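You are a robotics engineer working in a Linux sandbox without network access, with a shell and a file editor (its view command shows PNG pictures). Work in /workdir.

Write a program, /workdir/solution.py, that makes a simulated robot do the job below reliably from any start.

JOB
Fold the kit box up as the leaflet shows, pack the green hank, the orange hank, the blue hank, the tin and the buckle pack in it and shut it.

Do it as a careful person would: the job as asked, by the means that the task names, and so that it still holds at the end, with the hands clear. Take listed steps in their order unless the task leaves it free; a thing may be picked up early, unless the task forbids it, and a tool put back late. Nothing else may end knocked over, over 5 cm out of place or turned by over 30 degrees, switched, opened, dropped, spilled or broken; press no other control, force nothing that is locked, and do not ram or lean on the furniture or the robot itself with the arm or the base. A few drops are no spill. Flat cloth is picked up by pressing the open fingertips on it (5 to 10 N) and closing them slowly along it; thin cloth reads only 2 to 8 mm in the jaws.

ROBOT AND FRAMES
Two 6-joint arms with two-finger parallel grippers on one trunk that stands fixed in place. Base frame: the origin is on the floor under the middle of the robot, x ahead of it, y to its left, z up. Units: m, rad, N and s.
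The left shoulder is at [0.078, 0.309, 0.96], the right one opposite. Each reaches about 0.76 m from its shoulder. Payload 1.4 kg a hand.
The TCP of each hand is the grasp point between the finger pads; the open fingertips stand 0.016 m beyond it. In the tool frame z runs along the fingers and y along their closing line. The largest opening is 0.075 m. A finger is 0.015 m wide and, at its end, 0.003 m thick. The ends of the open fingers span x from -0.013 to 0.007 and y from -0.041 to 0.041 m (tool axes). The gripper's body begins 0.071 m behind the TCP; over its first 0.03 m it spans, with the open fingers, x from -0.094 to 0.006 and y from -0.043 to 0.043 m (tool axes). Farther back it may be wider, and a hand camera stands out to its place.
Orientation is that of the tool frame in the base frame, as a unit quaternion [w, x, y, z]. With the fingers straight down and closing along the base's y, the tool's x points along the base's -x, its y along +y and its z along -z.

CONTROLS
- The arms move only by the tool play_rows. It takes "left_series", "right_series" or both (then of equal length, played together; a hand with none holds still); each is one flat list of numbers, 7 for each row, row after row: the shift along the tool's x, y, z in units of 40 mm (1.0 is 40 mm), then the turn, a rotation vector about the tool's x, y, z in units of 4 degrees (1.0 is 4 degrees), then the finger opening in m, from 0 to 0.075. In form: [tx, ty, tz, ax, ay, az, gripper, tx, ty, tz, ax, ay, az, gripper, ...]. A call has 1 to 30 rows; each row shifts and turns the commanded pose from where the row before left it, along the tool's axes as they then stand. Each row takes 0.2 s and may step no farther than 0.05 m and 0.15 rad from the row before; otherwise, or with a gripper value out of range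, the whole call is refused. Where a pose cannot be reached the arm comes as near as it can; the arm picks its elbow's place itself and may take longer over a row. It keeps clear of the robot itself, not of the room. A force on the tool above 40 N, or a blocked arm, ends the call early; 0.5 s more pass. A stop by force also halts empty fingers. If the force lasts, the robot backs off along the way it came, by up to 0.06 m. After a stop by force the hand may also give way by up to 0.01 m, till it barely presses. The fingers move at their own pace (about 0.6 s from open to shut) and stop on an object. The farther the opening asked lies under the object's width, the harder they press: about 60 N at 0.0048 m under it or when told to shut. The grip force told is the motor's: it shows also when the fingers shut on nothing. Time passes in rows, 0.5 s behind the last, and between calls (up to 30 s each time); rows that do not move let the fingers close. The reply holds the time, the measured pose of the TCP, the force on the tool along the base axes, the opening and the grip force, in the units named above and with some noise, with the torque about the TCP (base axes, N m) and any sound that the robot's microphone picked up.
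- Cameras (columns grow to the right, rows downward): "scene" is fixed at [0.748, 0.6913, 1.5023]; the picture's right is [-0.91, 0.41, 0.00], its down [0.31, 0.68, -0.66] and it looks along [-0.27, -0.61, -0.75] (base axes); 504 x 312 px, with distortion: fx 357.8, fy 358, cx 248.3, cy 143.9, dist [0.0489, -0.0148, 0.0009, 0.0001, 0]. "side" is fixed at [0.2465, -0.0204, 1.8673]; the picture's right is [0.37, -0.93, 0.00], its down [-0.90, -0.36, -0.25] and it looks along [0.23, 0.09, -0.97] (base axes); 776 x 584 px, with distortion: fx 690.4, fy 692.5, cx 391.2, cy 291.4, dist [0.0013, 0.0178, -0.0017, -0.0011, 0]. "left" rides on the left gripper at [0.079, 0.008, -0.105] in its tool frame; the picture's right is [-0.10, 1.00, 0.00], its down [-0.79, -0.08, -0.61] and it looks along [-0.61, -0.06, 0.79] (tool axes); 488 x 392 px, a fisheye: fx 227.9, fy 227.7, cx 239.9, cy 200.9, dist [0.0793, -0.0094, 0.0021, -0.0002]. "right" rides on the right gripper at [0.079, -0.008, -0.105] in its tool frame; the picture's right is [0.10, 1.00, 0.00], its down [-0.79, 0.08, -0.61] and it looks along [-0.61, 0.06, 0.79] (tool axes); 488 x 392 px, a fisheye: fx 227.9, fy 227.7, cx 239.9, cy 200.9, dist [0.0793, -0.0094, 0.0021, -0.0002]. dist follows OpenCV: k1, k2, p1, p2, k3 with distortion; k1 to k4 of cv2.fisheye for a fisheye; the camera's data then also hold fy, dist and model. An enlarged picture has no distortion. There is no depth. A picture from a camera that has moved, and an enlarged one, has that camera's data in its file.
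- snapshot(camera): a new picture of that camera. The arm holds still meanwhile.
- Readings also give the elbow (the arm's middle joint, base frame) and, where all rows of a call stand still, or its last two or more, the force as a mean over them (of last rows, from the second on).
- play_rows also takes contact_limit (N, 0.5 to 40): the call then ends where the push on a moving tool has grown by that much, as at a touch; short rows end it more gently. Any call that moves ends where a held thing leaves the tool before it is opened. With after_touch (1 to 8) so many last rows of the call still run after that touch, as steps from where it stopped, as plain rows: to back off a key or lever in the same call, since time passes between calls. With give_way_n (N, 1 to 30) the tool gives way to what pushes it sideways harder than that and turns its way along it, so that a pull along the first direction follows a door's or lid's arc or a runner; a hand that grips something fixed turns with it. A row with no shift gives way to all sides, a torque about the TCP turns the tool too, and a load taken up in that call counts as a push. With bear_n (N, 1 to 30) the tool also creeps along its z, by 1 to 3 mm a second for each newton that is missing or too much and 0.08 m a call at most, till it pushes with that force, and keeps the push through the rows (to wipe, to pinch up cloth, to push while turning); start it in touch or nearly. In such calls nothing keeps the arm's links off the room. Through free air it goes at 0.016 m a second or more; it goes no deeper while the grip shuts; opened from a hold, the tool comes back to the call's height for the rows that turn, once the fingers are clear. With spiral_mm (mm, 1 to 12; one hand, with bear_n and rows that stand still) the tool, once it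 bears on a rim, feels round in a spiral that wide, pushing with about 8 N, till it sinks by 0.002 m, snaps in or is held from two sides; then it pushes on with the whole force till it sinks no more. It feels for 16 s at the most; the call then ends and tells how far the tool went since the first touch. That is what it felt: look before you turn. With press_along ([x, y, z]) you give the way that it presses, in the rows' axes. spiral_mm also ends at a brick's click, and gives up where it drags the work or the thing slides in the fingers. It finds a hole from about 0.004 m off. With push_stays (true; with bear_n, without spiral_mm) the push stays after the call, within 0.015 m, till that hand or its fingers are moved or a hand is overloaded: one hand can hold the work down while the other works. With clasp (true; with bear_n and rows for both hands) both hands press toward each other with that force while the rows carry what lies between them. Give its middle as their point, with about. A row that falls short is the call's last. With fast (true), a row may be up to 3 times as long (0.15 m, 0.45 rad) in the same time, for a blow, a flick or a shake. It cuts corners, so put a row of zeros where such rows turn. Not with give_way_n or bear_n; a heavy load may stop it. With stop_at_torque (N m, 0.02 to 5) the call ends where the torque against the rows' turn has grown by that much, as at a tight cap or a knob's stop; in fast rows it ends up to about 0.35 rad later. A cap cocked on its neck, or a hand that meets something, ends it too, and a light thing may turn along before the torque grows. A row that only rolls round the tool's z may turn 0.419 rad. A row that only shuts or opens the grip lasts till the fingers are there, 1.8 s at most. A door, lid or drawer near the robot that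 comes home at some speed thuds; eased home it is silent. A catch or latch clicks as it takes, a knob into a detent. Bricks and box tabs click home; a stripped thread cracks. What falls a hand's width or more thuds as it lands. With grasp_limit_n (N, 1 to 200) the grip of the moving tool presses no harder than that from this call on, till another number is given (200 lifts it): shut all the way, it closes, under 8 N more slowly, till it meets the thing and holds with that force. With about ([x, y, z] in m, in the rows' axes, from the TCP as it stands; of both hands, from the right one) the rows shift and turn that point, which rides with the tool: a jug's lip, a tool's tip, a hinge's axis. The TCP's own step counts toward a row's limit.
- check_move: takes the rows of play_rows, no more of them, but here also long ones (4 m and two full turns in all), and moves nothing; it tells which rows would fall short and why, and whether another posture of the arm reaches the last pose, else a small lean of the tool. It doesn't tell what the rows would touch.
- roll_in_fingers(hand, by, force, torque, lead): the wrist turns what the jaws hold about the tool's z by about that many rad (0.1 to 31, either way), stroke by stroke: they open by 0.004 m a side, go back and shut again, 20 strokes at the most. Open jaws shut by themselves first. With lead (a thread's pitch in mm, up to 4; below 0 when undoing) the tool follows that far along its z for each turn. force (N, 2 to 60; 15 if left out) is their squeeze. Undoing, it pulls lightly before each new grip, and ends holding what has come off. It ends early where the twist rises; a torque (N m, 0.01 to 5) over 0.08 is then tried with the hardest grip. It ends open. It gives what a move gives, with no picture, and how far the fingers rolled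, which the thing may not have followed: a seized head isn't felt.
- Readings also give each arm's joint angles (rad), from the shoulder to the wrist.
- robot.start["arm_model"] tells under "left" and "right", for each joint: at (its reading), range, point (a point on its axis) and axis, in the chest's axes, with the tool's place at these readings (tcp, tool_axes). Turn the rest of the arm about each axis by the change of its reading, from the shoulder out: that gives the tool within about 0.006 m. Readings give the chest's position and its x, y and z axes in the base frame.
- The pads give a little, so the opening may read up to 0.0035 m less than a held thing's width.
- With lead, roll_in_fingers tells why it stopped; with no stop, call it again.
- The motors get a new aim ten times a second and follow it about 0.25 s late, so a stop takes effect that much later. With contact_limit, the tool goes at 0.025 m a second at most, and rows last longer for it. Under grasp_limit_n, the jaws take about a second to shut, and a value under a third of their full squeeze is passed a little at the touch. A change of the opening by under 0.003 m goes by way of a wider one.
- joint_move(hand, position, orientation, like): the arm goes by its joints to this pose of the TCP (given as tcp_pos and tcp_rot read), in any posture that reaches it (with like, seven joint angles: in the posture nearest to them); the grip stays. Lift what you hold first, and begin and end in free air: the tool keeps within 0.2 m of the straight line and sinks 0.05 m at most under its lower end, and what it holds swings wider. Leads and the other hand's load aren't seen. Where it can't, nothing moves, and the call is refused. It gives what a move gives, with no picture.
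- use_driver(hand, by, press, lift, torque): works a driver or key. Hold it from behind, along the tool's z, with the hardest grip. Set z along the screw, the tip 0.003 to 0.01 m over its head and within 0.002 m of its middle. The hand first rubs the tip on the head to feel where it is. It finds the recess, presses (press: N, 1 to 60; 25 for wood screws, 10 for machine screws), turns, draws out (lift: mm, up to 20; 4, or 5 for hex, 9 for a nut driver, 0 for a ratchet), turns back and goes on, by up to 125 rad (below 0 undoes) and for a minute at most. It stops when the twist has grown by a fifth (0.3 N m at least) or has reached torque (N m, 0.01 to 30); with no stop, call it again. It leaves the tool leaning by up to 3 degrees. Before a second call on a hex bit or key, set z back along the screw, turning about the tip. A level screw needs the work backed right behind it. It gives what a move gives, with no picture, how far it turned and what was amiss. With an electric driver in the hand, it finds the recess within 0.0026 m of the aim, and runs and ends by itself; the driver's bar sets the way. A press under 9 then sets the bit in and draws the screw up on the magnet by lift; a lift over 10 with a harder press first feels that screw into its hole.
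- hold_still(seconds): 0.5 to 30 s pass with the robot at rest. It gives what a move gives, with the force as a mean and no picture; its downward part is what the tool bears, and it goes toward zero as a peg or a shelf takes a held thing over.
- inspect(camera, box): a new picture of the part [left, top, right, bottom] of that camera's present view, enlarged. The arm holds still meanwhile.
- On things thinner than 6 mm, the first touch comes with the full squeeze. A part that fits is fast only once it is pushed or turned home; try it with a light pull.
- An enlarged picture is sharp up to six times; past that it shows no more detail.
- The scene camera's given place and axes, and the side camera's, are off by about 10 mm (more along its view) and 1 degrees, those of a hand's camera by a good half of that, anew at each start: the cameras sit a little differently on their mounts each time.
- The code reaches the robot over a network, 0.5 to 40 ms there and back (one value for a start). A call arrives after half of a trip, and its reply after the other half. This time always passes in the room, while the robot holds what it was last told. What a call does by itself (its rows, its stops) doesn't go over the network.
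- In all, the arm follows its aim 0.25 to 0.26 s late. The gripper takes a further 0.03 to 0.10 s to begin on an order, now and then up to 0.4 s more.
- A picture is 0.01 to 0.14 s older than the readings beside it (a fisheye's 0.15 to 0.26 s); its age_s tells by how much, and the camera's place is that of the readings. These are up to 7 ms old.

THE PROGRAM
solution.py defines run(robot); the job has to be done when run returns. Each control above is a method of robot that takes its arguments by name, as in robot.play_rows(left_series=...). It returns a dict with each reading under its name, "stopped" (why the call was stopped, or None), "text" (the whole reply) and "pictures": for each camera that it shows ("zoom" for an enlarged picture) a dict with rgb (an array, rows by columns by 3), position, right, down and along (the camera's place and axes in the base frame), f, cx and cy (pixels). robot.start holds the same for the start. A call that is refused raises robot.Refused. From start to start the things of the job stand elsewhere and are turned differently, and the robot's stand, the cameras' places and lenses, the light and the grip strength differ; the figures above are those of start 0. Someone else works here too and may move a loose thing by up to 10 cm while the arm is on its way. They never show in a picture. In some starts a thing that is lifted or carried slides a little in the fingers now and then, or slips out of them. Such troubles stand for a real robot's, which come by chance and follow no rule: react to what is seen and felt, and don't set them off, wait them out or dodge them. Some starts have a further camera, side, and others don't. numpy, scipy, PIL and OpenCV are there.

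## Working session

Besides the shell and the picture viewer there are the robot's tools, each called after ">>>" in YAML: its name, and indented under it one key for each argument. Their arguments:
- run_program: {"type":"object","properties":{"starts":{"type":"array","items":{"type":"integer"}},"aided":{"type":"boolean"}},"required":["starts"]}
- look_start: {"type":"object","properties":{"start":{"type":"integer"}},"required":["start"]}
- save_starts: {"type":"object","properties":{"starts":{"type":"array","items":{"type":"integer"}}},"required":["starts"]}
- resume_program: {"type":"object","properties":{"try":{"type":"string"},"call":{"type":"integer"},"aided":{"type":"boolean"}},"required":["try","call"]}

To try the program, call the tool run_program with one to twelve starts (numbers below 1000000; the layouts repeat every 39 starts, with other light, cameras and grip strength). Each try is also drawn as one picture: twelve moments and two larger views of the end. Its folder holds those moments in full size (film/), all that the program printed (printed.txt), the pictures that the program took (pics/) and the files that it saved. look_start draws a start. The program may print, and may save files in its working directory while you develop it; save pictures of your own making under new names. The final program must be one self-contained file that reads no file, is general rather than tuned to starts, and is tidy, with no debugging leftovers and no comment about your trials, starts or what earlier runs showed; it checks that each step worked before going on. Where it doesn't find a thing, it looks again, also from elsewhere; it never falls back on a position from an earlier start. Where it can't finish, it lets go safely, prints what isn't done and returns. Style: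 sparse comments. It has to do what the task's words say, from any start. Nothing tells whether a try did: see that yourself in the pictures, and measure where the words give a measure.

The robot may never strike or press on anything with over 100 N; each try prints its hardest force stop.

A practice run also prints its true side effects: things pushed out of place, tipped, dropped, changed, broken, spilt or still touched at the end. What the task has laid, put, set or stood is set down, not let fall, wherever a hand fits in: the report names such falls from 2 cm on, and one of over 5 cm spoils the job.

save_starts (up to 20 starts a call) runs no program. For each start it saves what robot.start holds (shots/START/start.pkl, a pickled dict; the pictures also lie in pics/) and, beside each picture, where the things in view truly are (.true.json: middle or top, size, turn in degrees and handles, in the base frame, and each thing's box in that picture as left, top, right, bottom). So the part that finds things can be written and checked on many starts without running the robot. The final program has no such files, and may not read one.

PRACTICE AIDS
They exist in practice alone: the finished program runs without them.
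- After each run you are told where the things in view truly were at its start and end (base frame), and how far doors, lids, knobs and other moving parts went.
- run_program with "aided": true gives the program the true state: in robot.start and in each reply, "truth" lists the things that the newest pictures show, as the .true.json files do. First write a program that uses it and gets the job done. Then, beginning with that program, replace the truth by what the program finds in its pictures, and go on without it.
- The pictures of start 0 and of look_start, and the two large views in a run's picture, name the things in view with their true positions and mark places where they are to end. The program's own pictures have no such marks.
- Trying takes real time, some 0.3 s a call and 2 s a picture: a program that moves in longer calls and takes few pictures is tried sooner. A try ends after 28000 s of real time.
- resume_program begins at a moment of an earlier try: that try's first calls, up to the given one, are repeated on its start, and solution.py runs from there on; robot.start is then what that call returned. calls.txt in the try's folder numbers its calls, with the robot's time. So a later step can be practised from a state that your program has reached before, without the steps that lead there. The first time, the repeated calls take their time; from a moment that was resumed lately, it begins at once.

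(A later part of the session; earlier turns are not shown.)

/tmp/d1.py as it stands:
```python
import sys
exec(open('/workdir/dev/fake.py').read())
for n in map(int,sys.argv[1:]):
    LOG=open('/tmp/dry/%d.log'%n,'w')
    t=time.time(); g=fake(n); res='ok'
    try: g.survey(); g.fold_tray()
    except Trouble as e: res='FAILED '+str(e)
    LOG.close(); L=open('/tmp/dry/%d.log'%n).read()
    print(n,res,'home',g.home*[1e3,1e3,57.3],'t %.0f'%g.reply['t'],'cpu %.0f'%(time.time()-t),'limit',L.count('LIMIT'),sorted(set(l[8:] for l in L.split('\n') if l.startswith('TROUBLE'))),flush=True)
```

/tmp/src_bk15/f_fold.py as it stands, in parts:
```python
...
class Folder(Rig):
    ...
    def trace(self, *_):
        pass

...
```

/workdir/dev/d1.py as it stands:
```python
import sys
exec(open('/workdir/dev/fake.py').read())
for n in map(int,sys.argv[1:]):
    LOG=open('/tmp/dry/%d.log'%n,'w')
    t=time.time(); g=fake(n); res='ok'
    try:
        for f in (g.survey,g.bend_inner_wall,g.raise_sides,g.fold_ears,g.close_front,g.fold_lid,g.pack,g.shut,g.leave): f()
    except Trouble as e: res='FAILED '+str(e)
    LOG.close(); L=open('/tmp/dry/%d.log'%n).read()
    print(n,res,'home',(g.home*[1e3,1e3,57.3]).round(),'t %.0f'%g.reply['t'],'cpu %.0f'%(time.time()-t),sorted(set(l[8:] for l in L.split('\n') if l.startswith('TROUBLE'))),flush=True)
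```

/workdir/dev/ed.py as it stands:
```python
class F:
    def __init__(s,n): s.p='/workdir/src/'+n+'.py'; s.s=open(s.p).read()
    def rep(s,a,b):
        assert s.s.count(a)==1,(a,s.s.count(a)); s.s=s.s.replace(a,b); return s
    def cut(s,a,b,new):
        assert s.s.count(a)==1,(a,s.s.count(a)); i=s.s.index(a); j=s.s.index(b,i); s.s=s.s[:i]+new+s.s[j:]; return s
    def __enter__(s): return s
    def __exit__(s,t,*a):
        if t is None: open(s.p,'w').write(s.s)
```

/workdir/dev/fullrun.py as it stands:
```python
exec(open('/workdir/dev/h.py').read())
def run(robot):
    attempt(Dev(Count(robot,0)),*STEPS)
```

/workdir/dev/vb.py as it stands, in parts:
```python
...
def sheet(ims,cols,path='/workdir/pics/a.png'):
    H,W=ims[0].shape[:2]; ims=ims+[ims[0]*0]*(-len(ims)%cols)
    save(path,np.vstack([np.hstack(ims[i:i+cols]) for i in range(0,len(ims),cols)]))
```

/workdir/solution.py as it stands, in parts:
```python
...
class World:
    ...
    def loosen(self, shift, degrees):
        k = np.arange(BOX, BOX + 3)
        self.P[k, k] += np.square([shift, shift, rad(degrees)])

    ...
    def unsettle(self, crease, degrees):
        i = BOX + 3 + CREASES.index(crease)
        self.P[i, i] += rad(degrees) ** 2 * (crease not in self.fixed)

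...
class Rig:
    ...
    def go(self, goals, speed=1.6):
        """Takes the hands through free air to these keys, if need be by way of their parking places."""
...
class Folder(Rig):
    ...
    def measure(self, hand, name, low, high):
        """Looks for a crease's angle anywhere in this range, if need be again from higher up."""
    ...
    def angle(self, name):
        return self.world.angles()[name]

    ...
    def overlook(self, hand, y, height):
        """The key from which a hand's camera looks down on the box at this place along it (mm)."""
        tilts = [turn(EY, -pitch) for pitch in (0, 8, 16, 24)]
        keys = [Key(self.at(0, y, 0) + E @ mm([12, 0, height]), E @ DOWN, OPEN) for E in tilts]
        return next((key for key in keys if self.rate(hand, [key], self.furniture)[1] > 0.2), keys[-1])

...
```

```bash
cd /workdir; ls runs/112_start1139/film; awk '$2>520 && $2<660' runs/112_start1139/calls.txt | awk '{printf "%s/%s:%s ", $1,int($2), substr($4,1,1)}' | fold -w 220; ls runs/112_start1139/pics | grep png | tr '\n' ' '
```

```text
00_0s.png
01_40s.png
02_67s.png
03_111s.png
04_164s.png
05_210s.png
06_302s.png
07_380s.png
08_525s.png
09_726s.png
10_805s.png
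11_936s.png
379/520:p 380/525:p 381/526:p 382/526:s 383/528:c 384/528:c 385/529:c 386/531:p 387/531:s 388/533:c 389/533:c 390/533:c 391/534:p 392/534:s 393/534:c 394/537:p 395/537:s 396/541:p 397/545:p 398/548:p 399/548:s 400/550:p 
401/551:c 402/551:c 403/551:c 404/553:p 405/554:s 406/555:p 407/557:p 408/559:p 409/560:h 410/561:h 411/562:h 412/564:h 413/565:h 414/567:p 415/567:c 416/567:c 417/567:c 418/569:p 419/569:s 420/569:c 421/569:c 422/569:c 
423/570:p 424/571:h 425/571:s 426/573:p 427/575:p 428/577:p 429/578:p 430/578:c 431/584:p 432/584:s 433/586:p 434/588:p 435/591:p 436/591:c 437/591:c 438/591:c 439/593:p 440/593:s 441/595:p 442/596:p 443/598:p 444/600:p 
445/601:p 446/601:c 447/604:p 448/605:h 449/605:s 450/606:p 451/609:p 452/611:p 453/611:c 454/611:c 455/612:c 456/614:p 457/614:s 458/616:p 459/617:p 460/619:p 461/621:p 462/622:h 463/623:p 464/623:c 465/627:p 466/628:h 
467/628:s 468/629:p 469/632:p 470/635:p 471/635:c 472/635:c 473/635:c 474/638:p 475/639:h 476/639:s 477/640:c 478/640:c 479/642:p 480/642:s 481/646:p 482/648:p 483/650:p 484/650:s 485/651:c 486/653:p 487/653:s 488/653:s 
489/654:c 490/655:p 491/655:s 492/655:s 493/655:c 494/657:p 495/657:s 496/657:s 497/659:c 498/659:c 000_left.png 000_right.png 000_scene.png 000_side.png 003_left.png 004_right.png 007_left.png 008_right.png 012_left.png 013_right.png 017_left.png 018_right.png 021_left.png 024_right.png 029_right.png 037_right.png 041_right.png 048_right.png 052_right.png 059_right.png 064_right.png 072_right.png 076_right.png 081_right.png 087_right.png 093_right.png 098_right.png 105_right.png 110_left.png 115_right.png 128_right.png 134_right.png 140_right.png 144_right.png 150_right.png 155_right.png 159_left.png 169_left.png 175_left.png 179_right.png 180_right.png 183_right.png 188_right.png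 190_right.png 195_right.png 200_right.png 203_right.png 208_right.png 213_right.png 216_right.png 222_right.png 228_right.png 231_left.png 232_left.png 236_left.png 242_right.png 245_left.png 246_left.png 251_left.png 256_left.png 259_left.png 264_left.png 270_right.png 273_left.png 274_left.png 280_left.png 287_left.png 290_right.png 295_right.png 301_left.png 304_right.png 318_right.png 323_left.png 328_left.png 332_left.png 338_left.png 344_right.png 347_left.png 351_left.png 357_left.png 362_left.png 367_right.png 371_right.png 376_left.png 381_left.png 386_left.png 391_left.png 396_right.png 400_left.png 404_left.png 409_left.png 414_left.png 418_left.png 424_left.png 429_right.png 434_right.png 437_left.png 441_left.png 448_right.png 462_right.png 468_right.png 476_right.png 484_right.png 493_right.png 501_left.png 512_left.png 521_right.png 525_right.png 530_right.png 533_left.png 534_right.png 537_left.png 538_right.png 541_left.png 542_right.png 548_right.png 558_right.png 569_left.png 577_left.png 584_left.png 589_left.png 590_right.png 603_right.png 618_right.png 624_left.png 625_right.png 637_right.png 650_right.png 656_left.png 657_right.png 669_right.png 685_right.png 690_left.png 691_right.png 703_right.png 717_right.png 722_left.png 723_right.png 742_right.png 
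```

View /workdir/runs/112_start1139/film.png

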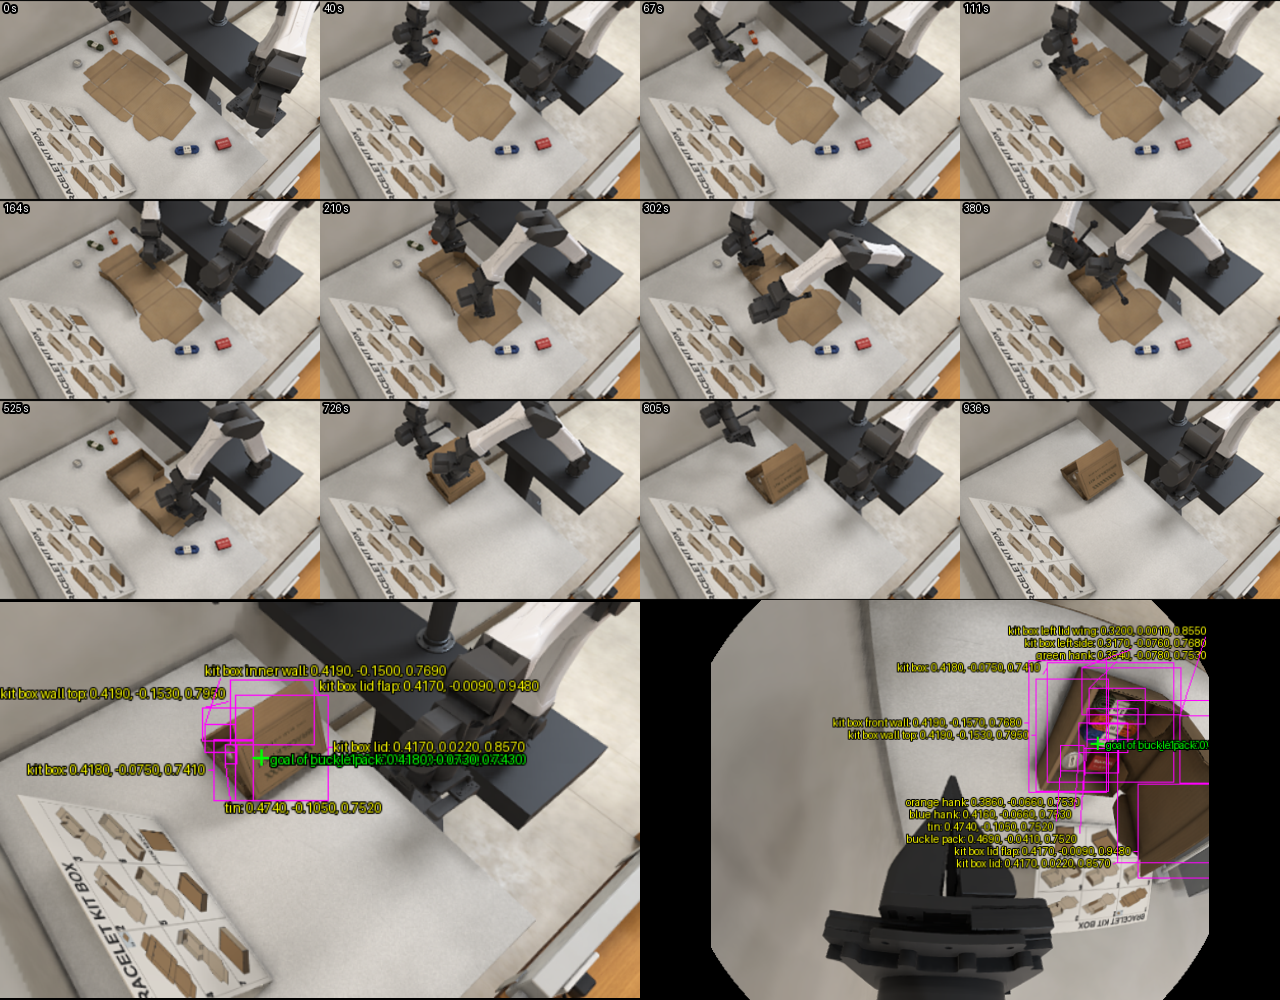

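```bash
cd /workdir; cat > dev/sheet.py <<'E'
import cv2,numpy as np,glob,sys
run,a,b=sys.argv[1],int(sys.argv[2]),int(sys.argv[3])
n=lambda f:int(f.split('/')[-1].split('_')[0])
fs=[f for f in sorted(glob.glob(f'runs/{run}/pics/*.png'),key=n) if a<=n(f)<=b][:12]
ims=[cv2.resize(cv2.putText(cv2.imread(f),f.split('/')[-1],(5,20),0,.6,(0,255,0),2),None,fx=.8,fy=.8,interpolation=cv2.INTER_AREA) for f in fs]
ims+=[ims[0]*0]*(-len(ims)%4)
cv2.imwrite('my/sheet.png',np.vstack([np.hstack(ims[i:i+4]) for i in range(0,len(ims),4)]))
E
python3 dev/sheet.py 112_start1139 386 441; awk '$2>455 && $2<530' runs/112_start1139/calls.txt | awk '{printf "%s:%s ", int($2), substr($4,1,1)}' | fold -w 220
```

```text
457:p 458:h 458:s 458:c 462:p 466:p 468:p 468:s 468:c 468:c 470:p 470:s 470:c 474:p 479:p 480:p 480:s 483:c 483:c 484:c 486:p 487:s 487:c 489:p 490:h 490:s 496:p 498:p 498:s 498:c 501:p 501:c 504:p 504:s 504:c 508:p 513:
p 514:p 514:s 515:c 515:c 516:p 516:s 516:c 520:p 525:p 526:p 526:s 528:c 528:c 529:c 
```

View /workdir/my/sheet.png

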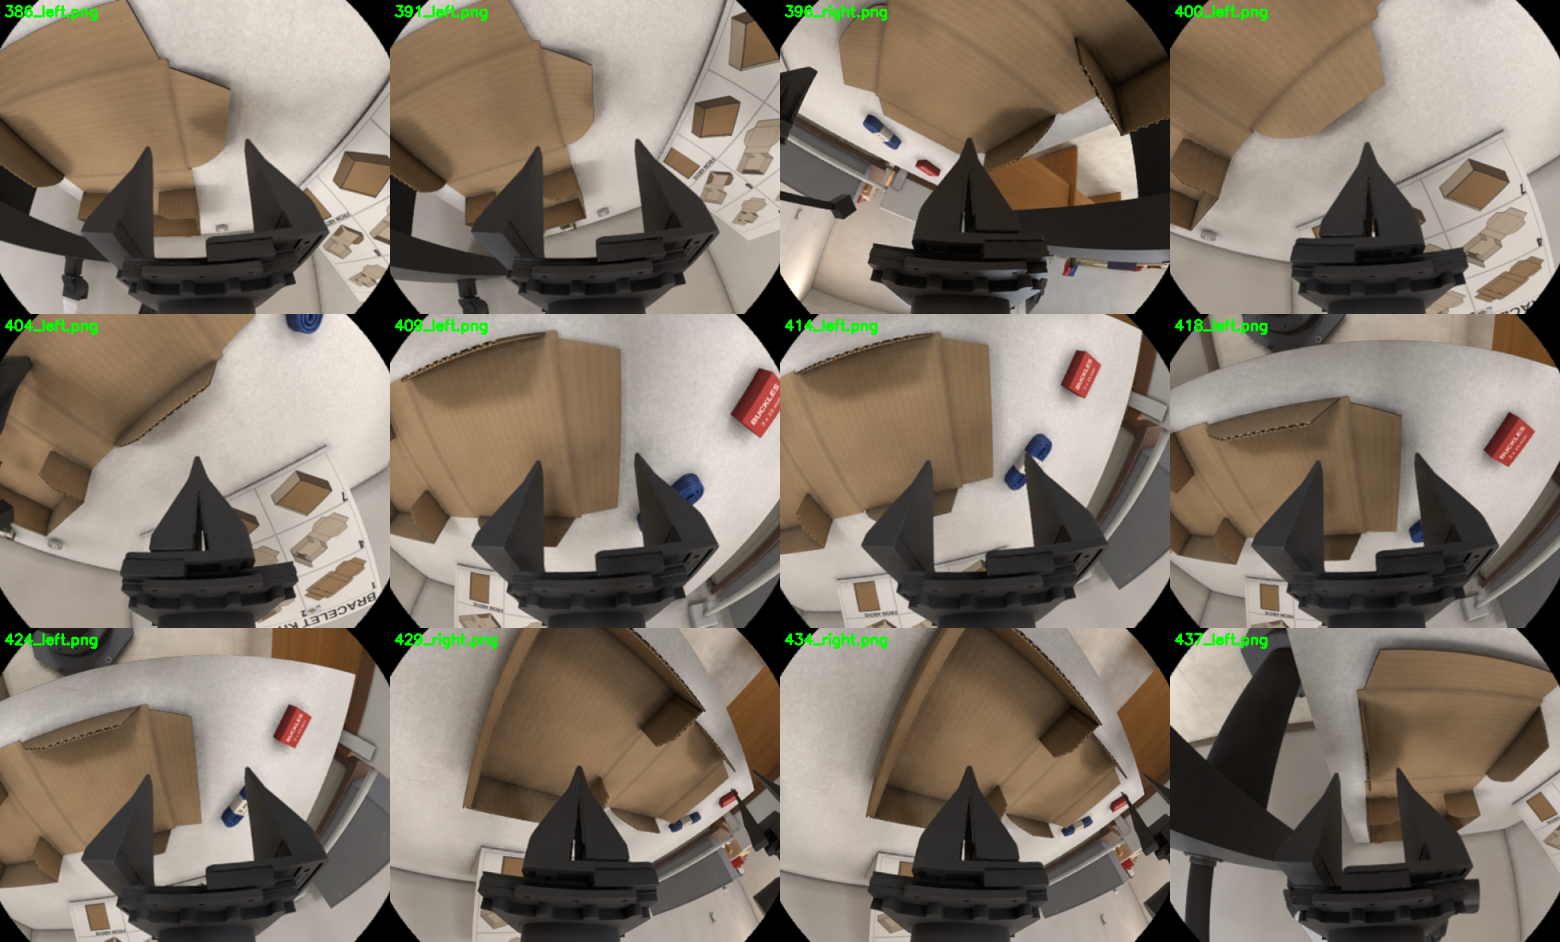

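```bash
cd /workdir; python3 - <<'E'
import sys
sys.path.insert(0,'/workdir/dev')
from ed import F
with F('f_fold') as f:
    f.rep('''(self.angle(name) + 3, 5)}])
        self.trace("after", hand)
''','''(self.angle(name) + 3, 5)}])
        self.trace("after", hand)
        if name == "flap" and self.angle(name) > 40:
            # Seen at a slant, a low flap can pass for a steep one.
            self.world.loosen(0.008, 1)
            self.world.unsettle(name, 12)
            self.go({hand: self.overlook(hand, 270, 140)})
            self.measure(hand, name, 0, 100)
            self.trace("confirmed", hand)
''')
    f.rep('''np.clip(self.angle("flap"), 35, 70))''','''np.clip(self.angle("flap"), 22, 70))''')
    f.rep('''        ajar = [{"back wall": (back, 12), "lid": (lid, 15), "flap": (60, 8)} for back, lid in ((50, 45), (80, 65))]
''','''        ajar = [{"back wall": (back, 12), "lid": (lid, 15), "flap": (flap, 10)}
                for back, lid in ((50, 45), (80, 65)) for flap in (60, 25)]
''')
E
timeout 280 python3 dev/d1.py 8 36 2>&1 | tail -5; cp dev/fullrun.py solution.py
```

```text
8 ok home [400. -40.   3.] t 544 cpu 27 []
36 ok home [415.  80. 186.] t 537 cpu 23 []
```

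>>> run_program:
  starts: [1139,1135,1127,1128]
  aided: true

```text
start 1139: the program ran to its end; ended at 750 s after 562 calls; force stops 1, the hardest at 40 N; side effects: none; picture: runs/113_start1139/film.png
truly, at the start (base frame, m): kit box middle [0.455, -0.059, 0.741], turned 10.0 degrees; green hank middle [0.45, -0.335, 0.75], turned 113.0 degrees; kit box inside top [0.455, -0.057, 0.743], turned 10.0 degrees; orange hank middle [0.349, -0.325, 0.75], turned -106.0 degrees; blue hank middle [0.462, 0.349, 0.75], turned 146.0 degrees; tin middle [0.576, -0.291, 0.749], turned -71.0 degrees; buckle pack middle [0.337, 0.418, 0.749], turned 157.0 degrees; kit box left front ear middle [0.347, -0.186, 0.741], turned to -0.0 degrees (shut 90.0, open 0.0); kit box left side middle [0.329, -0.08, 0.741], turned to 0.0 degrees (shut 90.0, open 0.0); kit box wall top middle [0.479, -0.195, 0.741], turned to -0.0 degrees (shut 90.0, open 0.0); kit box front wall middle [0.473, -0.165, 0.741], turned to -0.0 degrees (shut 90.0, open 0.0); kit box inner wall middle [0.483, -0.224, 0.741], turned to -0.0 degrees (shut 90.0, open 0.0); cord end fuser plug middle [0.33, 0.653, 0.83], turned 180.0 degrees; kit box left back ear middle [0.311, 0.026, 0.741], turned to 0.0 degrees (shut 90.0, open 0.0); kit box lid flap middle [0.403, 0.247, 0.741], turned to 0.0 degrees (shut 90.0, open 0.0); kit box right front ear middle [0.599, -0.143, 0.741], turned to -0.0 degrees (shut 90.0, open 0.0)
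truly, at the end (base frame, m): kit box middle [0.406, -0.054, 0.741], turned 2.0 degrees; green hank middle [0.327, -0.061, 0.753], turned -91.0 degrees; kit box inside top [0.406, -0.052, 0.743], turned 2.0 degrees; orange hank middle [0.374, -0.057, 0.753], turned 96.0 degrees; blue hank middle [0.405, -0.045, 0.753], turned 89.0 degrees; tin middle [0.459, -0.08, 0.752], turned 21.0 degrees; buckle pack middle [0.455, -0.019, 0.752], turned 92.0 degrees; kit box wall top middle [0.409, -0.132, 0.795], turned to 86.7 degrees (shut 90.0, open 0.0); kit box left front ear middle [0.337, -0.135, 0.768], turned to 89.6 degrees (shut 90.0, open 0.0); kit box front wall middle [0.409, -0.135, 0.768], turned to 89.5 degrees (shut 90.0, open 0.0); kit box inner wall middle [0.409, -0.128, 0.769], turned to 92.6 degrees (shut 90.0, open 0.0); kit box lid flap middle [0.409, -0.124, 0.766], turned to 85.1 degrees (shut 90.0, open 0.0); kit box left side middle [0.304, -0.058, 0.768], turned to 89.7 degrees (shut 90.0, open 0.0); kit box lid middle [0.405, -0.047, 0.791], turned to 94.7 degrees (shut 90.0, open 0.0); kit box left lid wing middle [0.309, -0.053, 0.771], turned to 90.4 degrees (shut 90.0, open 0.0); kit box left back ear middle [0.33, 0.022, 0.768], turned to 89.6 degrees (shut 90.0, open 0.0)
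truly, parts that move: kit box left front ear turns from 90 (shut) to 0 (open) degrees: -0 at the start, -70.7 to 172 on the way, 89.6 at the end; kit box left side turns from 90 (shut) to 0 (open) degrees: 0 at the start, 0 to 158.7 on the way, 89.7 at the end; kit box wall top turns from 90 (shut) to 0 (open) degrees: -0 at the start, -0 to 88.1 on the way, 86.7 at the end; kit box front wall turns from 90 (shut) to 0 (open) degrees: -0 at the start, -2 to 90.6 on the way, 89.5 at the end; kit box inner wall turns from 90 (shut) to 0 (open) degrees: -0 at the start, -0 to 122.9 on the way, 92.6 at the end; kit box left back ear turns from 90 (shut) to 0 (open) degrees: 0 at the start, -70.6 to 172 on the way, 89.6 at the end; kit box lid flap turns from 90 (shut) to 0 (open) degrees: 0 at the start, 0 to 116.7 on the way, 85.1 at the end; kit box right front ear turns from 90 (shut) to 0 (open) degrees: -0 at the start, -25.8 to 172 on the way, 89.6 at the end

start 1135: the program ran to its end; ended at 762 s after 563 calls; force stops 0; side effects: none; picture: runs/113_start1135/film.png
truly, at the start (base frame, m): kit box middle [0.457, 0.024, 0.741], turned 27.0 degrees; green hank middle [0.484, -0.23, 0.75], turned -146.0 degrees; kit box inside top [0.456, 0.026, 0.743], turned 27.0 degrees; orange hank middle [0.434, -0.341, 0.75], turned -73.0 degrees; blue hank middle [0.586, 0.444, 0.75], turned 99.0 degrees; tin middle [0.521, -0.387, 0.749], turned -58.0 degrees; buckle pack middle [0.694, 0.391, 0.749], turned 149.0 degrees; cord end fuser plug middle [0.38, 0.653, 0.83], turned 180.0 degrees; kit box left front ear middle [0.392, -0.13, 0.741], turned to -0.0 degrees (shut 90.0, open 0.0); kit box left side middle [0.343, -0.034, 0.741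], turned to 0.0 degrees (shut 90.0, open 0.0); kit box left back ear middle [0.294, 0.061, 0.741], turned to 0.0 degrees (shut 90.0, open 0.0); charging pad plug middle [0.1, 0.653, 0.83], turned 180.0 degrees; cord end fuser cord middle [0.379, 0.741, 0.76]; kit box front wall middle [0.506, -0.072, 0.741], turned to -0.0 degrees (shut 90.0, open 0.0); kit box wall top middle [0.52, -0.099, 0.741], turned to -0.0 degrees (shut 90.0, open 0.0); kit box lid flap middle [0.315, 0.3, 0.741], turned to 0.0 degrees (shut 90.0, open 0.0)
truly, at the end (base frame, m): kit box middle [0.417, -0.044, 0.741], turned 1.0 degrees; green hank middle [0.347, -0.039, 0.753], turned -92.0 degrees; kit box inside top [0.417, -0.042, 0.743], turned 1.0 degrees; orange hank middle [0.386, -0.042, 0.753], turned 95.0 degrees; blue hank middle [0.422, -0.039, 0.753], turned -94.0 degrees; tin middle [0.47, -0.061, 0.752], turned 126.0 degrees; buckle pack middle [0.482, -0.009, 0.752], turned 178.0 degrees; kit box wall top middle [0.418, -0.122, 0.795], turned to 86.9 degrees (shut 90.0, open 0.0); kit box left front ear middle [0.346, -0.123, 0.768], turned to 89.6 degrees (shut 90.0, open 0.0); kit box front wall middle [0.418, -0.126, 0.768], turned to 89.5 degrees (shut 90.0, open 0.0); kit box inner wall middle [0.418, -0.118, 0.769], turned to 92.3 degrees (shut 90.0, open 0.0); kit box lid flap middle [0.418, -0.114, 0.767], turned to 85.8 degrees (shut 90.0, open 0.0); kit box left side middle [0.316, -0.045, 0.768], turned to 89.7 degrees (shut 90.0, open 0.0); kit box left lid wing middle [0.321, -0.04, 0.771], turned to 90.8 degrees (shut 90.0, open 0.0); kit box lid middle [0.417, -0.037, 0.792], turned to 94.0 degrees (shut 90.0, open 0.0); kit box left back ear middle [0.344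, 0.033, 0.768], turned to 90.8 degrees (shut 90.0, open 0.0)
truly, parts that move: kit box left front ear turns from 90 (shut) to 0 (open) degrees: -0 at the start, -26.3 to 172 on the way, 89.6 at the end; kit box left side turns from 90 (shut) to 0 (open) degrees: 0 at the start, 0 to 147.4 on the way, 89.7 at the end; kit box left back ear turns from 90 (shut) to 0 (open) degrees: 0 at the start, -26.5 to 172 on the way, 90.8 at the end; kit box front wall turns from 90 (shut) to 0 (open) degrees: -0 at the start, -2.2 to 90.6 on the way, 89.5 at the end; kit box wall top turns from 90 (shut) to 0 (open) degrees: -0 at the start, -0 to 88.2 on the way, 86.9 at the end; kit box lid flap turns from 90 (shut) to 0 (open) degrees: 0 at the start, 0 to 118.3 on the way, 85.8 at the end; kit box lid turns from 90 (shut) to 0 (open) degrees: -0 at the start, -6.8 to 94 on the way, 94 at the end; kit box right lid wing turns from 90 (shut) to 0 (open) degrees: 0 at the start, 0 to 172 on the way, 95.5 at the end

start 1127: the program ran to its end; ended at 1180 s after 1340 calls; force stops 0; side effects: none; picture: runs/113_start1127/film.png
truly, at the start (base frame, m): kit box middle [0.361, 0.077, 0.741], turned -14.0 degrees; green hank middle [0.258, -0.269, 0.75], turned 75.0 degrees; kit box inside top [0.362, 0.078, 0.743], turned -14.0 degrees; orange hank middle [0.403, -0.292, 0.75], turned -85.0 degrees; blue hank middle [0.278, 0.45, 0.75], turned 140.0 degrees; tin middle [0.472, -0.21, 0.749], turned -13.0 degrees; buckle pack middle [0.371, 0.48, 0.749], turned -42.0 degrees; kit box inner wall middle [0.32, -0.086, 0.741], turned to -0.0 degrees (shut 90.0, open 0.0); kit box wall top middle [0.327, -0.057, 0.741], turned to -0.0 degrees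 (shut 90.0, open 0.0); kit box front wall middle [0.335, -0.028, 0.741], turned to -0.0 degrees (shut 90.0, open 0.0); kit box right front ear middle [0.459, -0.059, 0.741], turned to -0.0 degrees (shut 90.0, open 0.0); kit box left front ear middle [0.211, 0.004, 0.741], turned to -0.0 degrees (shut 90.0, open 0.0); kit box left back ear middle [0.263, 0.212, 0.741], turned to 0.0 degrees (shut 90.0, open 0.0); kit box left side middle [0.237, 0.108, 0.741], turned to 0.0 degrees (shut 90.0, open 0.0); kit box back wall middle [0.388, 0.182, 0.741], turned to -0.0 degrees (shut 90.0, open 0.0); kit box left lid wing middle [0.3, 0.314, 0.741], turned to 0.0 degrees (shut 90.0, open 0.0)
truly, at the end (base frame, m): kit box middle [0.412, -0.044, 0.741], turned 0.0 degrees; green hank middle [0.333, 0.01, 0.784], turned 125.0 degrees; kit box inside top [0.412, -0.042, 0.743], turned 0.0 degrees; orange hank middle [0.341, -0.069, 0.753], turned -76.0 degrees; blue hank middle [0.387, -0.042, 0.753], turned 90.0 degrees; tin middle [0.465, -0.064, 0.752], turned 108.0 degrees; buckle pack middle [0.463, -0.014, 0.752], turned -96.0 degrees; kit box lid flap middle [0.411, 0.242, 0.821], turned to 57.8 degrees (shut 90.0, open 0.0); kit box left lid wing middle [0.315, 0.16, 0.799], turned to 90.8 degrees (shut 90.0, open 0.0); kit box lid middle [0.411, 0.162, 0.779], turned to -1.3 degrees (shut 90.0, open 0.0); kit box wall top middle [0.412, -0.122, 0.795], turned to 87.9 degrees (shut 90.0, open 0.0); kit box left front ear middle [0.339, -0.122, 0.768], turned to 89.6 degrees (shut 90.0, open 0.0); kit box front wall middle [0.412, -0.126, 0.768], turned to 89.5 degrees (shut 90.0, open 0.0); kit box inner wall middle [0.412, -0.118, 0.769], turned to 91.3 degrees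 (shut 90.0, open 0.0); kit box right lid wing middle [0.506, 0.16, 0.799], turned to 95.7 degrees (shut 90.0, open 0.0); kit box left side middle [0.31, -0.044, 0.768], turned to 89.1 degrees (shut 90.0, open 0.0)
truly, parts that move: kit box inner wall turns from 90 (shut) to 0 (open) degrees: -0 at the start, -0 to 123 on the way, 91.3 at the end; kit box wall top turns from 90 (shut) to 0 (open) degrees: -0 at the start, -0 to 89.1 on the way, 87.9 at the end; kit box front wall turns from 90 (shut) to 0 (open) degrees: -0 at the start, -1.9 to 90.6 on the way, 89.5 at the end; kit box right front ear turns from 90 (shut) to 0 (open) degrees: -0 at the start, -29.8 to 172 on the way, 89.6 at the end; kit box left front ear turns from 90 (shut) to 0 (open) degrees: -0 at the start, -26.5 to 172 on the way, 89.6 at the end; kit box left back ear turns from 90 (shut) to 0 (open) degrees: 0 at the start, -26.8 to 172 on the way, 79.4 at the end; kit box left side turns from 90 (shut) to 0 (open) degrees: 0 at the start, 0 to 147.5 on the way, 89.1 at the end; kit box back wall turns from 90 (shut) to 0 (open) degrees: -0 at the start, -0.8 to 18.5 on the way, 17.4 at the end

start 1128: the program ran to its end; ended at 887 s after 693 calls; force stops 2, the hardest at 40 N; side effects: none; picture: runs/113_start1128/film.png
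truly, at the start (base frame, m): kit box middle [0.485, 0.112, 0.741], turned 144.0 degrees; green hank middle [0.313, -0.373, 0.75], turned 164.0 degrees; kit box inside top [0.484, 0.111, 0.743], turned 144.0 degrees; orange hank middle [0.327, -0.281, 0.75], turned -55.0 degrees; blue hank middle [0.352, 0.331, 0.75], turned -174.0 degrees; tin middle [0.512, -0.319, 0.749], turned 2.0 degrees; buckle pack middle [0.499, 0.42, 0.749], turned -85.0 degrees; kit box right side middle [0.381, 0.188, 0.741], turned to 0.0 degrees (shut 90.0, open 0.0); kit box right front ear middle [0.445, 0.275, 0.741], turned to -0.0 degrees (shut 90.0, open 0.0); kit box right back ear middle [0.318, 0.101, 0.741], turned to 0.0 degrees (shut 90.0, open 0.0); kit box right lid wing middle [0.263, 0.008, 0.741], turned to 0.0 degrees (shut 90.0, open 0.0); kit box front wall middle [0.549, 0.199, 0.741], turned to -0.0 degrees (shut 90.0, open 0.0); kit box lid flap middle [0.302, -0.138, 0.741], turned to 0.0 degrees (shut 90.0, open 0.0); kit box lid middle [0.36, -0.058, 0.741], turned to 0.0 degrees (shut 90.0, open 0.0); kit box wall top middle [0.566, 0.224, 0.741], turned to -0.0 degrees (shut 90.0, open 0.0); kit box back wall middle [0.421, 0.025, 0.741], turned to -0.0 degrees (shut 90.0, open 0.0)
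truly, at the end (base frame, m): kit box middle [0.413, 0.121, 0.741], turned 175.0 degrees; green hank middle [0.406, 0.119, 0.753], turned -101.0 degrees; kit box inside top [0.413, 0.119, 0.743], turned 175.0 degrees; orange hank middle [0.444, 0.113, 0.753], turned 77.0 degrees; blue hank middle [0.49, 0.114, 0.757], turned 85.0 degrees; tin middle [0.362, 0.158, 0.752], turned 57.0 degrees; buckle pack middle [0.353, 0.1, 0.752], turned 86.0 degrees; kit box wall top middle [0.42, 0.199, 0.795], turned to 87.2 degrees (shut 90.0, open 0.0); kit box front wall middle [0.42, 0.202, 0.768], turned to 89.5 degrees (shut 90.0, open 0.0); kit box inner wall middle [0.419, 0.195, 0.769], turned to 92.0 degrees (shut 90.0, open 0.0); kit box lid flap middle [0.419, 0.19, 0.766], turned to 85.1 degrees (shut 90.0, open 0.0); kit box right side middle [0.311, 0.129, 0.768], turned to 89.7 degrees (shut 90.0, open 0.0); kit box right lid wing middle [0.316, 0.124, 0.771], turned to 90.8 degrees (shut 90.0, open 0.0); kit box lid middle [0.412, 0.114, 0.791], turned to 94.6 degrees (shut 90.0, open 0.0); cord end fuser plug middle [0.33, 0.603, 0.83], turned 180.0 degrees; kit box right back ear middle [0.334, 0.049, 0.768], turned to 89.8 degrees (shut 90.0, open 0.0)
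truly, parts that move: kit box right side turns from 90 (shut) to 0 (open) degrees: 0 at the start, 0 to 150.9 on the way, 89.7 at the end; kit box right front ear turns from 90 (shut) to 0 (open) degrees: -0 at the start, -37.4 to 172 on the way, 89.6 at the end; kit box right back ear turns from 90 (shut) to 0 (open) degrees: 0 at the start, -37.7 to 172 on the way, 89.8 at the end; kit box right lid wing turns from 90 (shut) to 0 (open) degrees: 0 at the start, 0 to 172 on the way, 90.8 at the end; kit box front wall turns from 90 (shut) to 0 (open) degrees: -0 at the start, -2.2 to 90.7 on the way, 89.5 at the end; kit box lid flap turns from 90 (shut) to 0 (open) degrees: 0 at the start, 0 to 127.3 on the way, 85.1 at the end; kit box lid turns from 90 (shut) to 0 (open) degrees: 0 at the start, -8.2 to 94.7 on the way, 94.6 at the end; kit box wall top turns from 90 (shut) to 0 (open) degrees: -0 at the start, -0 to 88.6 on the way, 87.2 at the end
```

```bash
cd /workdir; cp /tmp/solution_111.py solution.py; python3 dev/sm.py 113 | cut -c1-260 | head -60; grep -h -B3 -A1 confirmed runs/113_*/log.txt | grep -v "^  look" | cut -c1-150 | grep -v "^--" | head -30
```

```text
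113_start1127 bent[sss]60#53 rs[Sssso]142#113 ls[sso]198#153 lfe[tw]224#173 rfe[tw]259#203 lbe[tw]294#231 rbe[tw]322#255 lifte[oL]362#283 <TROUBLE close the front wall no way to reach the front wall with both hands@362> tray[SR]410#313 lw[sso]456#346 rw[sso]50

113_start1128 bent[sss]56#49 <stop@91  row 9 (left hand):  40 N > ls[SSsso]148#118 rs[sso]204#157 lfe[tw]232#181 rfe[tw]260#203 <TROUBLE fold the left back ear in no way to reach the left back ear with both hands@280> lbe[tSw]315#242 rbe[tw]341#262 lifte[L]365

113_start1135 bent[ssss]70#59 rs[SSssso]168#131 ls[sso]219#167 lfe[tw]244#187 rfe[tw]280#217 lbe[tw]316#245 rbe[tw]347#272 lifte[L]370#286 <TROUBLE close the front wall no way to reach the front wall with both hands@370> tray[SR]429#319 lw[so]463#342 <TROUBLE 

113_start1139 bent[sss]58#51 rs[SSsso]138#110 <stop@159  row 9 (right hand):  40 N > ls[sso]199#153 lfe[tw]229#177 rfe[tw]260#203 lbe[tw]296#231 rbe[tw]330#259 lifte[L]352#273 tray[R]388#294 lw[sso]433#326 rw[Sssso]504#378 flap[sso]552#411 raise[U]571#425 gh[p
```

```bash
cd /workdir; grep -n "^pack\|TROUBLE\|GAVE\|^spot\|in tray\| grip \|carried\| down \|stopped" runs/113_start1127/log.txt | awk -F: '$1>300' | cut -c1-150 | head -90
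```

```text
302:spot green hank 0.26 [0.334 0.014] 99
303:TROUBLE pack the things the green hank was not found
305:pack orange hank right 0.22 (0, 1, 0, 0, 0, 0) 0.1 ((-62, 4), 90, 1, np.int64(0), 0)
306:spot orange hank 0.88 [ 0.406 -0.296] 96
307:689 grip R tip -12 -250 0 | miss 2 1 2 | F 0 1 1 | w 27.5 g 18 {'front wall': 90, 'inner wall': 91, 'wall top': 88, 'left front ear': 90, 'lid fla
309:693 carried R tip -64 6 92 | miss 2 -1 2 | F 1 0 1 | w 27.5 g 18 {'left side': 89, 'left back ear': 88, 'left front ear': 90, 'wall top': 88, 'inn
310:699 down R tip -60 0 27 | miss -2 4 -23 | F -0 -2 16 | w 27.5 g 18 {'left side': 89, 'left front ear': 90, 'left back ear': 80, 'inner wall': 91, 
313:pack blue hank left 0.22 (0, -1, 0, 0, 0, 0) 0.24 ((-25, 4), 90, -1, np.int64(0), 0)
314:spot blue hank 1.03 [0.28  0.452] 141
315:711 grip L tip -139 497 -0 | miss 4 2 2 | F 0 0 1 | w 27.4 g 18 {'lid flap': 58, 'wall top': 88, 'left front ear': 90, 'front wall': 90, 'inner wa
317:721 carried L tip -26 3 90 | miss 2 -2 4 | F -0 -0 -2 | w 27.4 g 19 {'wall top': 88, 'left side': 89, 'inner wall': 91, 'front wall': 90, 'left fr
318:726 down L tip -26 5 2 | miss 1 -1 2 | F -0 -1 5 | w 27.4 g 18 {'left side': 89, 'inner wall': 91, 'front wall': 90, 'wall top': 88, 'left back ea
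321:pack tin right 0.17 (150, -1, 0, 0, 0, 0) 0.21 ((56, -30), 270, -1, np.int64(0), 0)
322:spot tin 0.99 [ 0.468 -0.21 ] 0
323:738 grip R tip 52 -164 1 | miss 1 -2 1 | F 2 0 -0 | w 40.4 g 15 {'right front ear': 90, 'front wall': 90, 'inner wall': 91, 'wall top': 88, 'left 
325:745 carried R tip 55 -29 93 | miss 3 -1 1 | F -3 -2 -1 | w 40.1 g 18 {'wall top': 88, 'right front ear': 90, 'right side': 89, 'inner wall': 91, '
326:749 down R tip 54 -29 3 | miss 2 -1 1 | F 1 0 5 | w 40.1 g 18 {'right front ear': 90, 'right side': 89, 'inner wall': 91, 'front wall': 90, 'wall 
329:pack buckle pack left 1.78 (0, -1, 15, 0, 15, -8) 0.21 ((53, 34), 90, -1, np.int64(15), 0)
330:spot buckle pack 0.95 [0.374 0.48 ] 138
331:761 grip L tip -40 523 4 | miss 4 1 3 | F -2 -2 3 | w 40.0 g 17 {'lid flap': 58, 'wall top': 88, 'left front ear': 90, 'front wall': 90, 'inner wa
333:768 carried L tip 49 34 94 | miss 2 2 0 | F -0 1 0 | w 38.8 g 18 {'right back ear': 94, 'right side': 89, 'back wall': 17, 'wall top': 88, 'right 
334:774 down L tip 53 34 7 | miss 0 0 -3 | F -0 -0 4 | w 37.4 g 18 {'right back ear': 94, 'right side': 89, 'back wall': 17, 'right front ear': 90, 'i
338:spot green hank 0.29 [ 0.334 -0.018] 57
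340:spot green hank 0.25 [0.334 0.016] 99
341:TROUBLE pack the things the green hank was not found
344:spot green hank 0.29 [ 0.336 -0.016] 57
346:spot green hank 0.24 [0.334 0.016] 99
347:TROUBLE pack the things the green hank was not found
350:spot green hank 0.29 [ 0.336 -0.018] 57
352:spot green hank 0.24 [0.336 0.016] 99
353:TROUBLE pack the things the green hank was not found
356:spot green hank 0.28 [ 0.336 -0.016] 57
358:spot green hank 0.24 [0.336 0.016] 99
359:TROUBLE pack the things the green hank was not found
362:spot green hank 0.28 [ 0.336 -0.016] 57
364:spot green hank 0.24 [0.336 0.016] 99
365:TROUBLE pack the things the green hank was not found
368:spot green hank 0.28 [ 0.334 -0.018] 57
370:spot green hank 0.23 [0.336 0.016] 99
371:TROUBLE pack the things the green hank was not found
374:spot green hank 0.28 [ 0.336 -0.018] 57
376:spot green hank 0.24 [0.336 0.016] 99
377:TROUBLE pack the things the green hank was not found
380:spot green hank 0.29 [ 0.336 -0.018] 57
382:spot green hank 0.24 [0.336 0.016] 99
383:TROUBLE pack the things the green hank was not found
386:spot green hank 0.29 [ 0.336 -0.018] 57
388:spot green hank 0.24 [0.336 0.016] 99
389:TROUBLE pack the things the green hank was not found
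392:spot green hank 0.29 [ 0.336 -0.018] 57
394:spot green hank 0.24 [0.336 0.014] 99
395:TROUBLE pack the things the green hank was not found
398:spot green hank 0.28 [ 0.336 -0.018] 57
400:spot green hank 0.24 [0.334 0.016] 99
401:TROUBLE pack the things the green hank was not found
404:spot green hank 0.29 [ 0.336 -0.018] 57
406:spot green hank 0.23 [0.336 0.016] 99
407:TROUBLE pack the things the green hank was not found
410:spot green hank 0.29 [ 0.336 -0.018] 57
412:spot green hank 0.24 [0.336 0.014] 99
413:TROUBLE pack the things the green hank was not found
416:spot green hank 0.28 [ 0.336 -0.02 ] 57
418:spot green hank 0.24 [0.336 0.016] 99
419:TROUBLE pack the things the green hank was not found
422:spot green hank 0.28 [ 0.336 -0.018] 57
424:spot green hank 0.24 [0.336 0.014] 99
425:TROUBLE pack the things the green hank was not found
428:spot green hank 0.28 [ 0.336 -0.018] 57
430:spot green hank 0.25 [0.336 0.014] 99
431:TROUBLE pack the things the green hank was not found
434:spot green hank 0.29 [ 0.336 -0.018] 57
436:spot green hank 0.24 [0.336 0.016] 99
437:TROUBLE pack the things the green hank was not found
440:spot green hank 0.28 [ 0.336 -0.018] 57
442:spot green hank 0.25 [0.336 0.016] 99
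443:TROUBLE pack the things the green hank was not found
446:spot green hank 0.29 [ 0.336 -0.018] 57
448:spot green hank 0.24 [0.336 0.014] 99
449:TROUBLE pack the things the green hank was not found
452:spot green hank 0.28 [ 0.336 -0.018] 57
454:spot green hank 0.24 [0.336 0.014] 99
455:TROUBLE pack the things the green hank was not found
458:spot green hank 0.28 [ 0.338 -0.018] 57
460:spot green hank 0.23 [0.336 0.014] 99
461:TROUBLE pack the things the green hank was not found
463:GAVE UP could not pack the things
```

```bash
cd /workdir; sed -n 272,312p runs/113_start1127/log.txt | sed 's/{[^}]*}//' | cut -c1-170; python3 dev/sm.py 113 | cut -c250-900; grep -h -B4 confirmed runs/113_*/log.txt | sed "s/{.*\('flap': [0-9]*\|'lid flap': [0-9]*\).*}/\1/" | cut -c1-150; ls runs/113_start1127/my | grep png | sed -n 100,135p | tr '\n' ' '
```

```text
keep KEEP raised t 570.5 call 427
pack green hank right 0.19 (0, 1, 0, 0, 0, 0) 0.15 ((-62, 4), 90, 1, np.int64(0), 0)
spot green hank 0.96 [ 0.26 -0.27] 75
583 grip R tip -157 -226 0 | miss 2 2 2 | F -2 0 5 | w 20.0 g 17  [(0.413, -0.046, 0.0, 0)]
  look 103 right 0.74  [413.294 -46.139 360.155]
588 carried R tip -62 6 90 | miss 1 -2 4 | F 0 1 0 | w 17.0 g 18  [(0.413, -0.046, 0.0, 0)]
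WHY ['stopped in row 4 (right hand): the held thing left the tool; the commanded pose is now the measured one']
TROUBLE pack the things stopped in row 4 (right hand): the held thing left the tool; the commanded pose is now the measured one
  look 104 right 0.95  [414.304 -47.335 360.002]
  look 105 right 0.90  [414.41  -46.867 360.021]
spot green hank 0.38 [ 0.334 -0.016] 63
  look 106 right 0.97  [414.518 -46.654 360.05 ]
spot green hank 0.26 [ 0.334 -0.018] 63
TROUBLE pack the things the green hank was not found
  look 107 right 0.94  [414.403 -47.237 360.055]
  look 108 right 0.90  [414.525 -47.052 360.066]
spot green hank 0.37 [ 0.334 -0.016] 63
  look 109 right 0.97  [414.565 -46.952 360.084]
spot green hank 0.25 [0.334 0.018] 96
TROUBLE pack the things the green hank was not found
  look 110 right 0.94  [414.838 -47.155 360.07 ]
  look 111 right 0.90  [414.823 -46.86  360.072]
spot green hank 0.35 [ 0.334 -0.016] 63
  look 112 right 0.97  [414.887 -46.801 360.091]
spot green hank 0.26 [0.334 0.016] 99
TROUBLE pack the things the green hank was not found
  look 113 right 0.94  [414.931 -47.344 360.079]
  look 114 right 0.90  [414.918 -47.067 360.083]
spot green hank 0.37 [ 0.334 -0.016] 63
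  look 115 right 0.97  [414.923 -46.971 360.105]
spot green hank 0.26 [0.334 0.014] 99
TROUBLE pack the things the green hank was not found
  look 116 right 0.94  [415.136 -46.669 360.082]
pack orange hank right 0.22 (0, 1, 0, 0, 0, 0) 0.1 ((-62, 4), 90, 1, np.int64(0), 0)
spot orange hank 0.88 [ 0.406 -0.296] 96
689 grip R tip -12 -250 0 | miss 2 1 2 | F 0 1 1 | w 27.5 g 18  [(0.413, -0.046, 0.0, 0)]
  look 117 right 0.66  [415.112 -47.058 360.108]
693 carried R tip -64 6 92 | miss 2 -1 2 | F 1 0 1 | w 27.5 g 18  [(0.413, -0.046, 0.0, 0)]
699 down R tip -60 0 27 | miss -2 4 -23 | F -0 -2 16 | w 27.5 g 18  [(0.412, -0.045, 0.0, 0)]
701 KEEP orange hank L tip -84 368 217 | miss 3 -1 -3 | F 2 -0 0 | w 75.0 g 0 R tip -60 5 110 | miss -2 -1 4 | F 0 0 -2 | w 38.7 g 0  [(0.411, -0.043, 0.0, 0)]
keep KEEP orange hank t 701.4 call 606
6 rw[sso]503#380 flap[sso]550#413 raise[U]570#427 <stop@588  row 4 (right hand): the held thing left the tool> <TROUBLE pack the things stopped in row 4 (right hand): the held thing left the tool; the commanded pose is now@588> <TROUBLE pack the things the green hank was not found@588> <TROUBLE pack the things the green hank was not found@588> <TROUBLE pack the things the green hank was not found@588> <TROUBLE pack the things the green hank was not found@588> oh[pp]701#606 bh[p]728#628 tin[p]752#646 bp[p]777#665 <TROUBLE pack the things the green hank was not found@777> <TROUBLE pack the things the green hank was not found@777> <TROUBLE pack t

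lifte[L]365#277 tray[R]401#298 <TROUBLE raise the left wing the right hand cannot reach its aim@401> <TROUBLE raise the left wing no way to reach the left wing@401> <TROUBLE raise the left wing no way to reach the left wing@401> <TROUBLE raise the left wing no way to reach the left wing@426> <TROUBLE raise the left wing no way to reach the left wing@439> <stop@457  row 17 (right hand):  40 N > <TROUBLE raise the left wing the robot is in its own way@528> <TROUBLE raise the left wing the robot is in its own way@528> <stop@528 WHY ['left hand out of reach, approached as far as the arm can: row 12> <TROUBLE raise the left wing the robot is in its

2 <TROUBLE raise the right wing the robot is in its own way@493> rw[sso]516#382 flap[sso]564#415 raise[U]584#429 gh[p]610#450 oh[p]634#467 bh[p]663#489 tin[p]689#507 bp[p]718#528 packe[]720#533 <ALL DONE@759> D end 762 

71#425 gh[p]598#445 oh[p]628#465 bh[p]652#483 tin[p]677#504 bp[p]703#525 packe[]706#530 <ALL DONE@746> D end 750 

100.png 101.png 102.png 103.png 104.png 105.png 106.png 107.png 108.png 109.png 110.png 111.png 112.png 113.png 114.png 115.png 116.png 117.png 118.png 119.png 120.png 121.png 122.png 123.png 124.png 125.png 126.png 127.png 128.png 129.png 130.png 131.png 132.png 133.png 134.png 135.png 
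```

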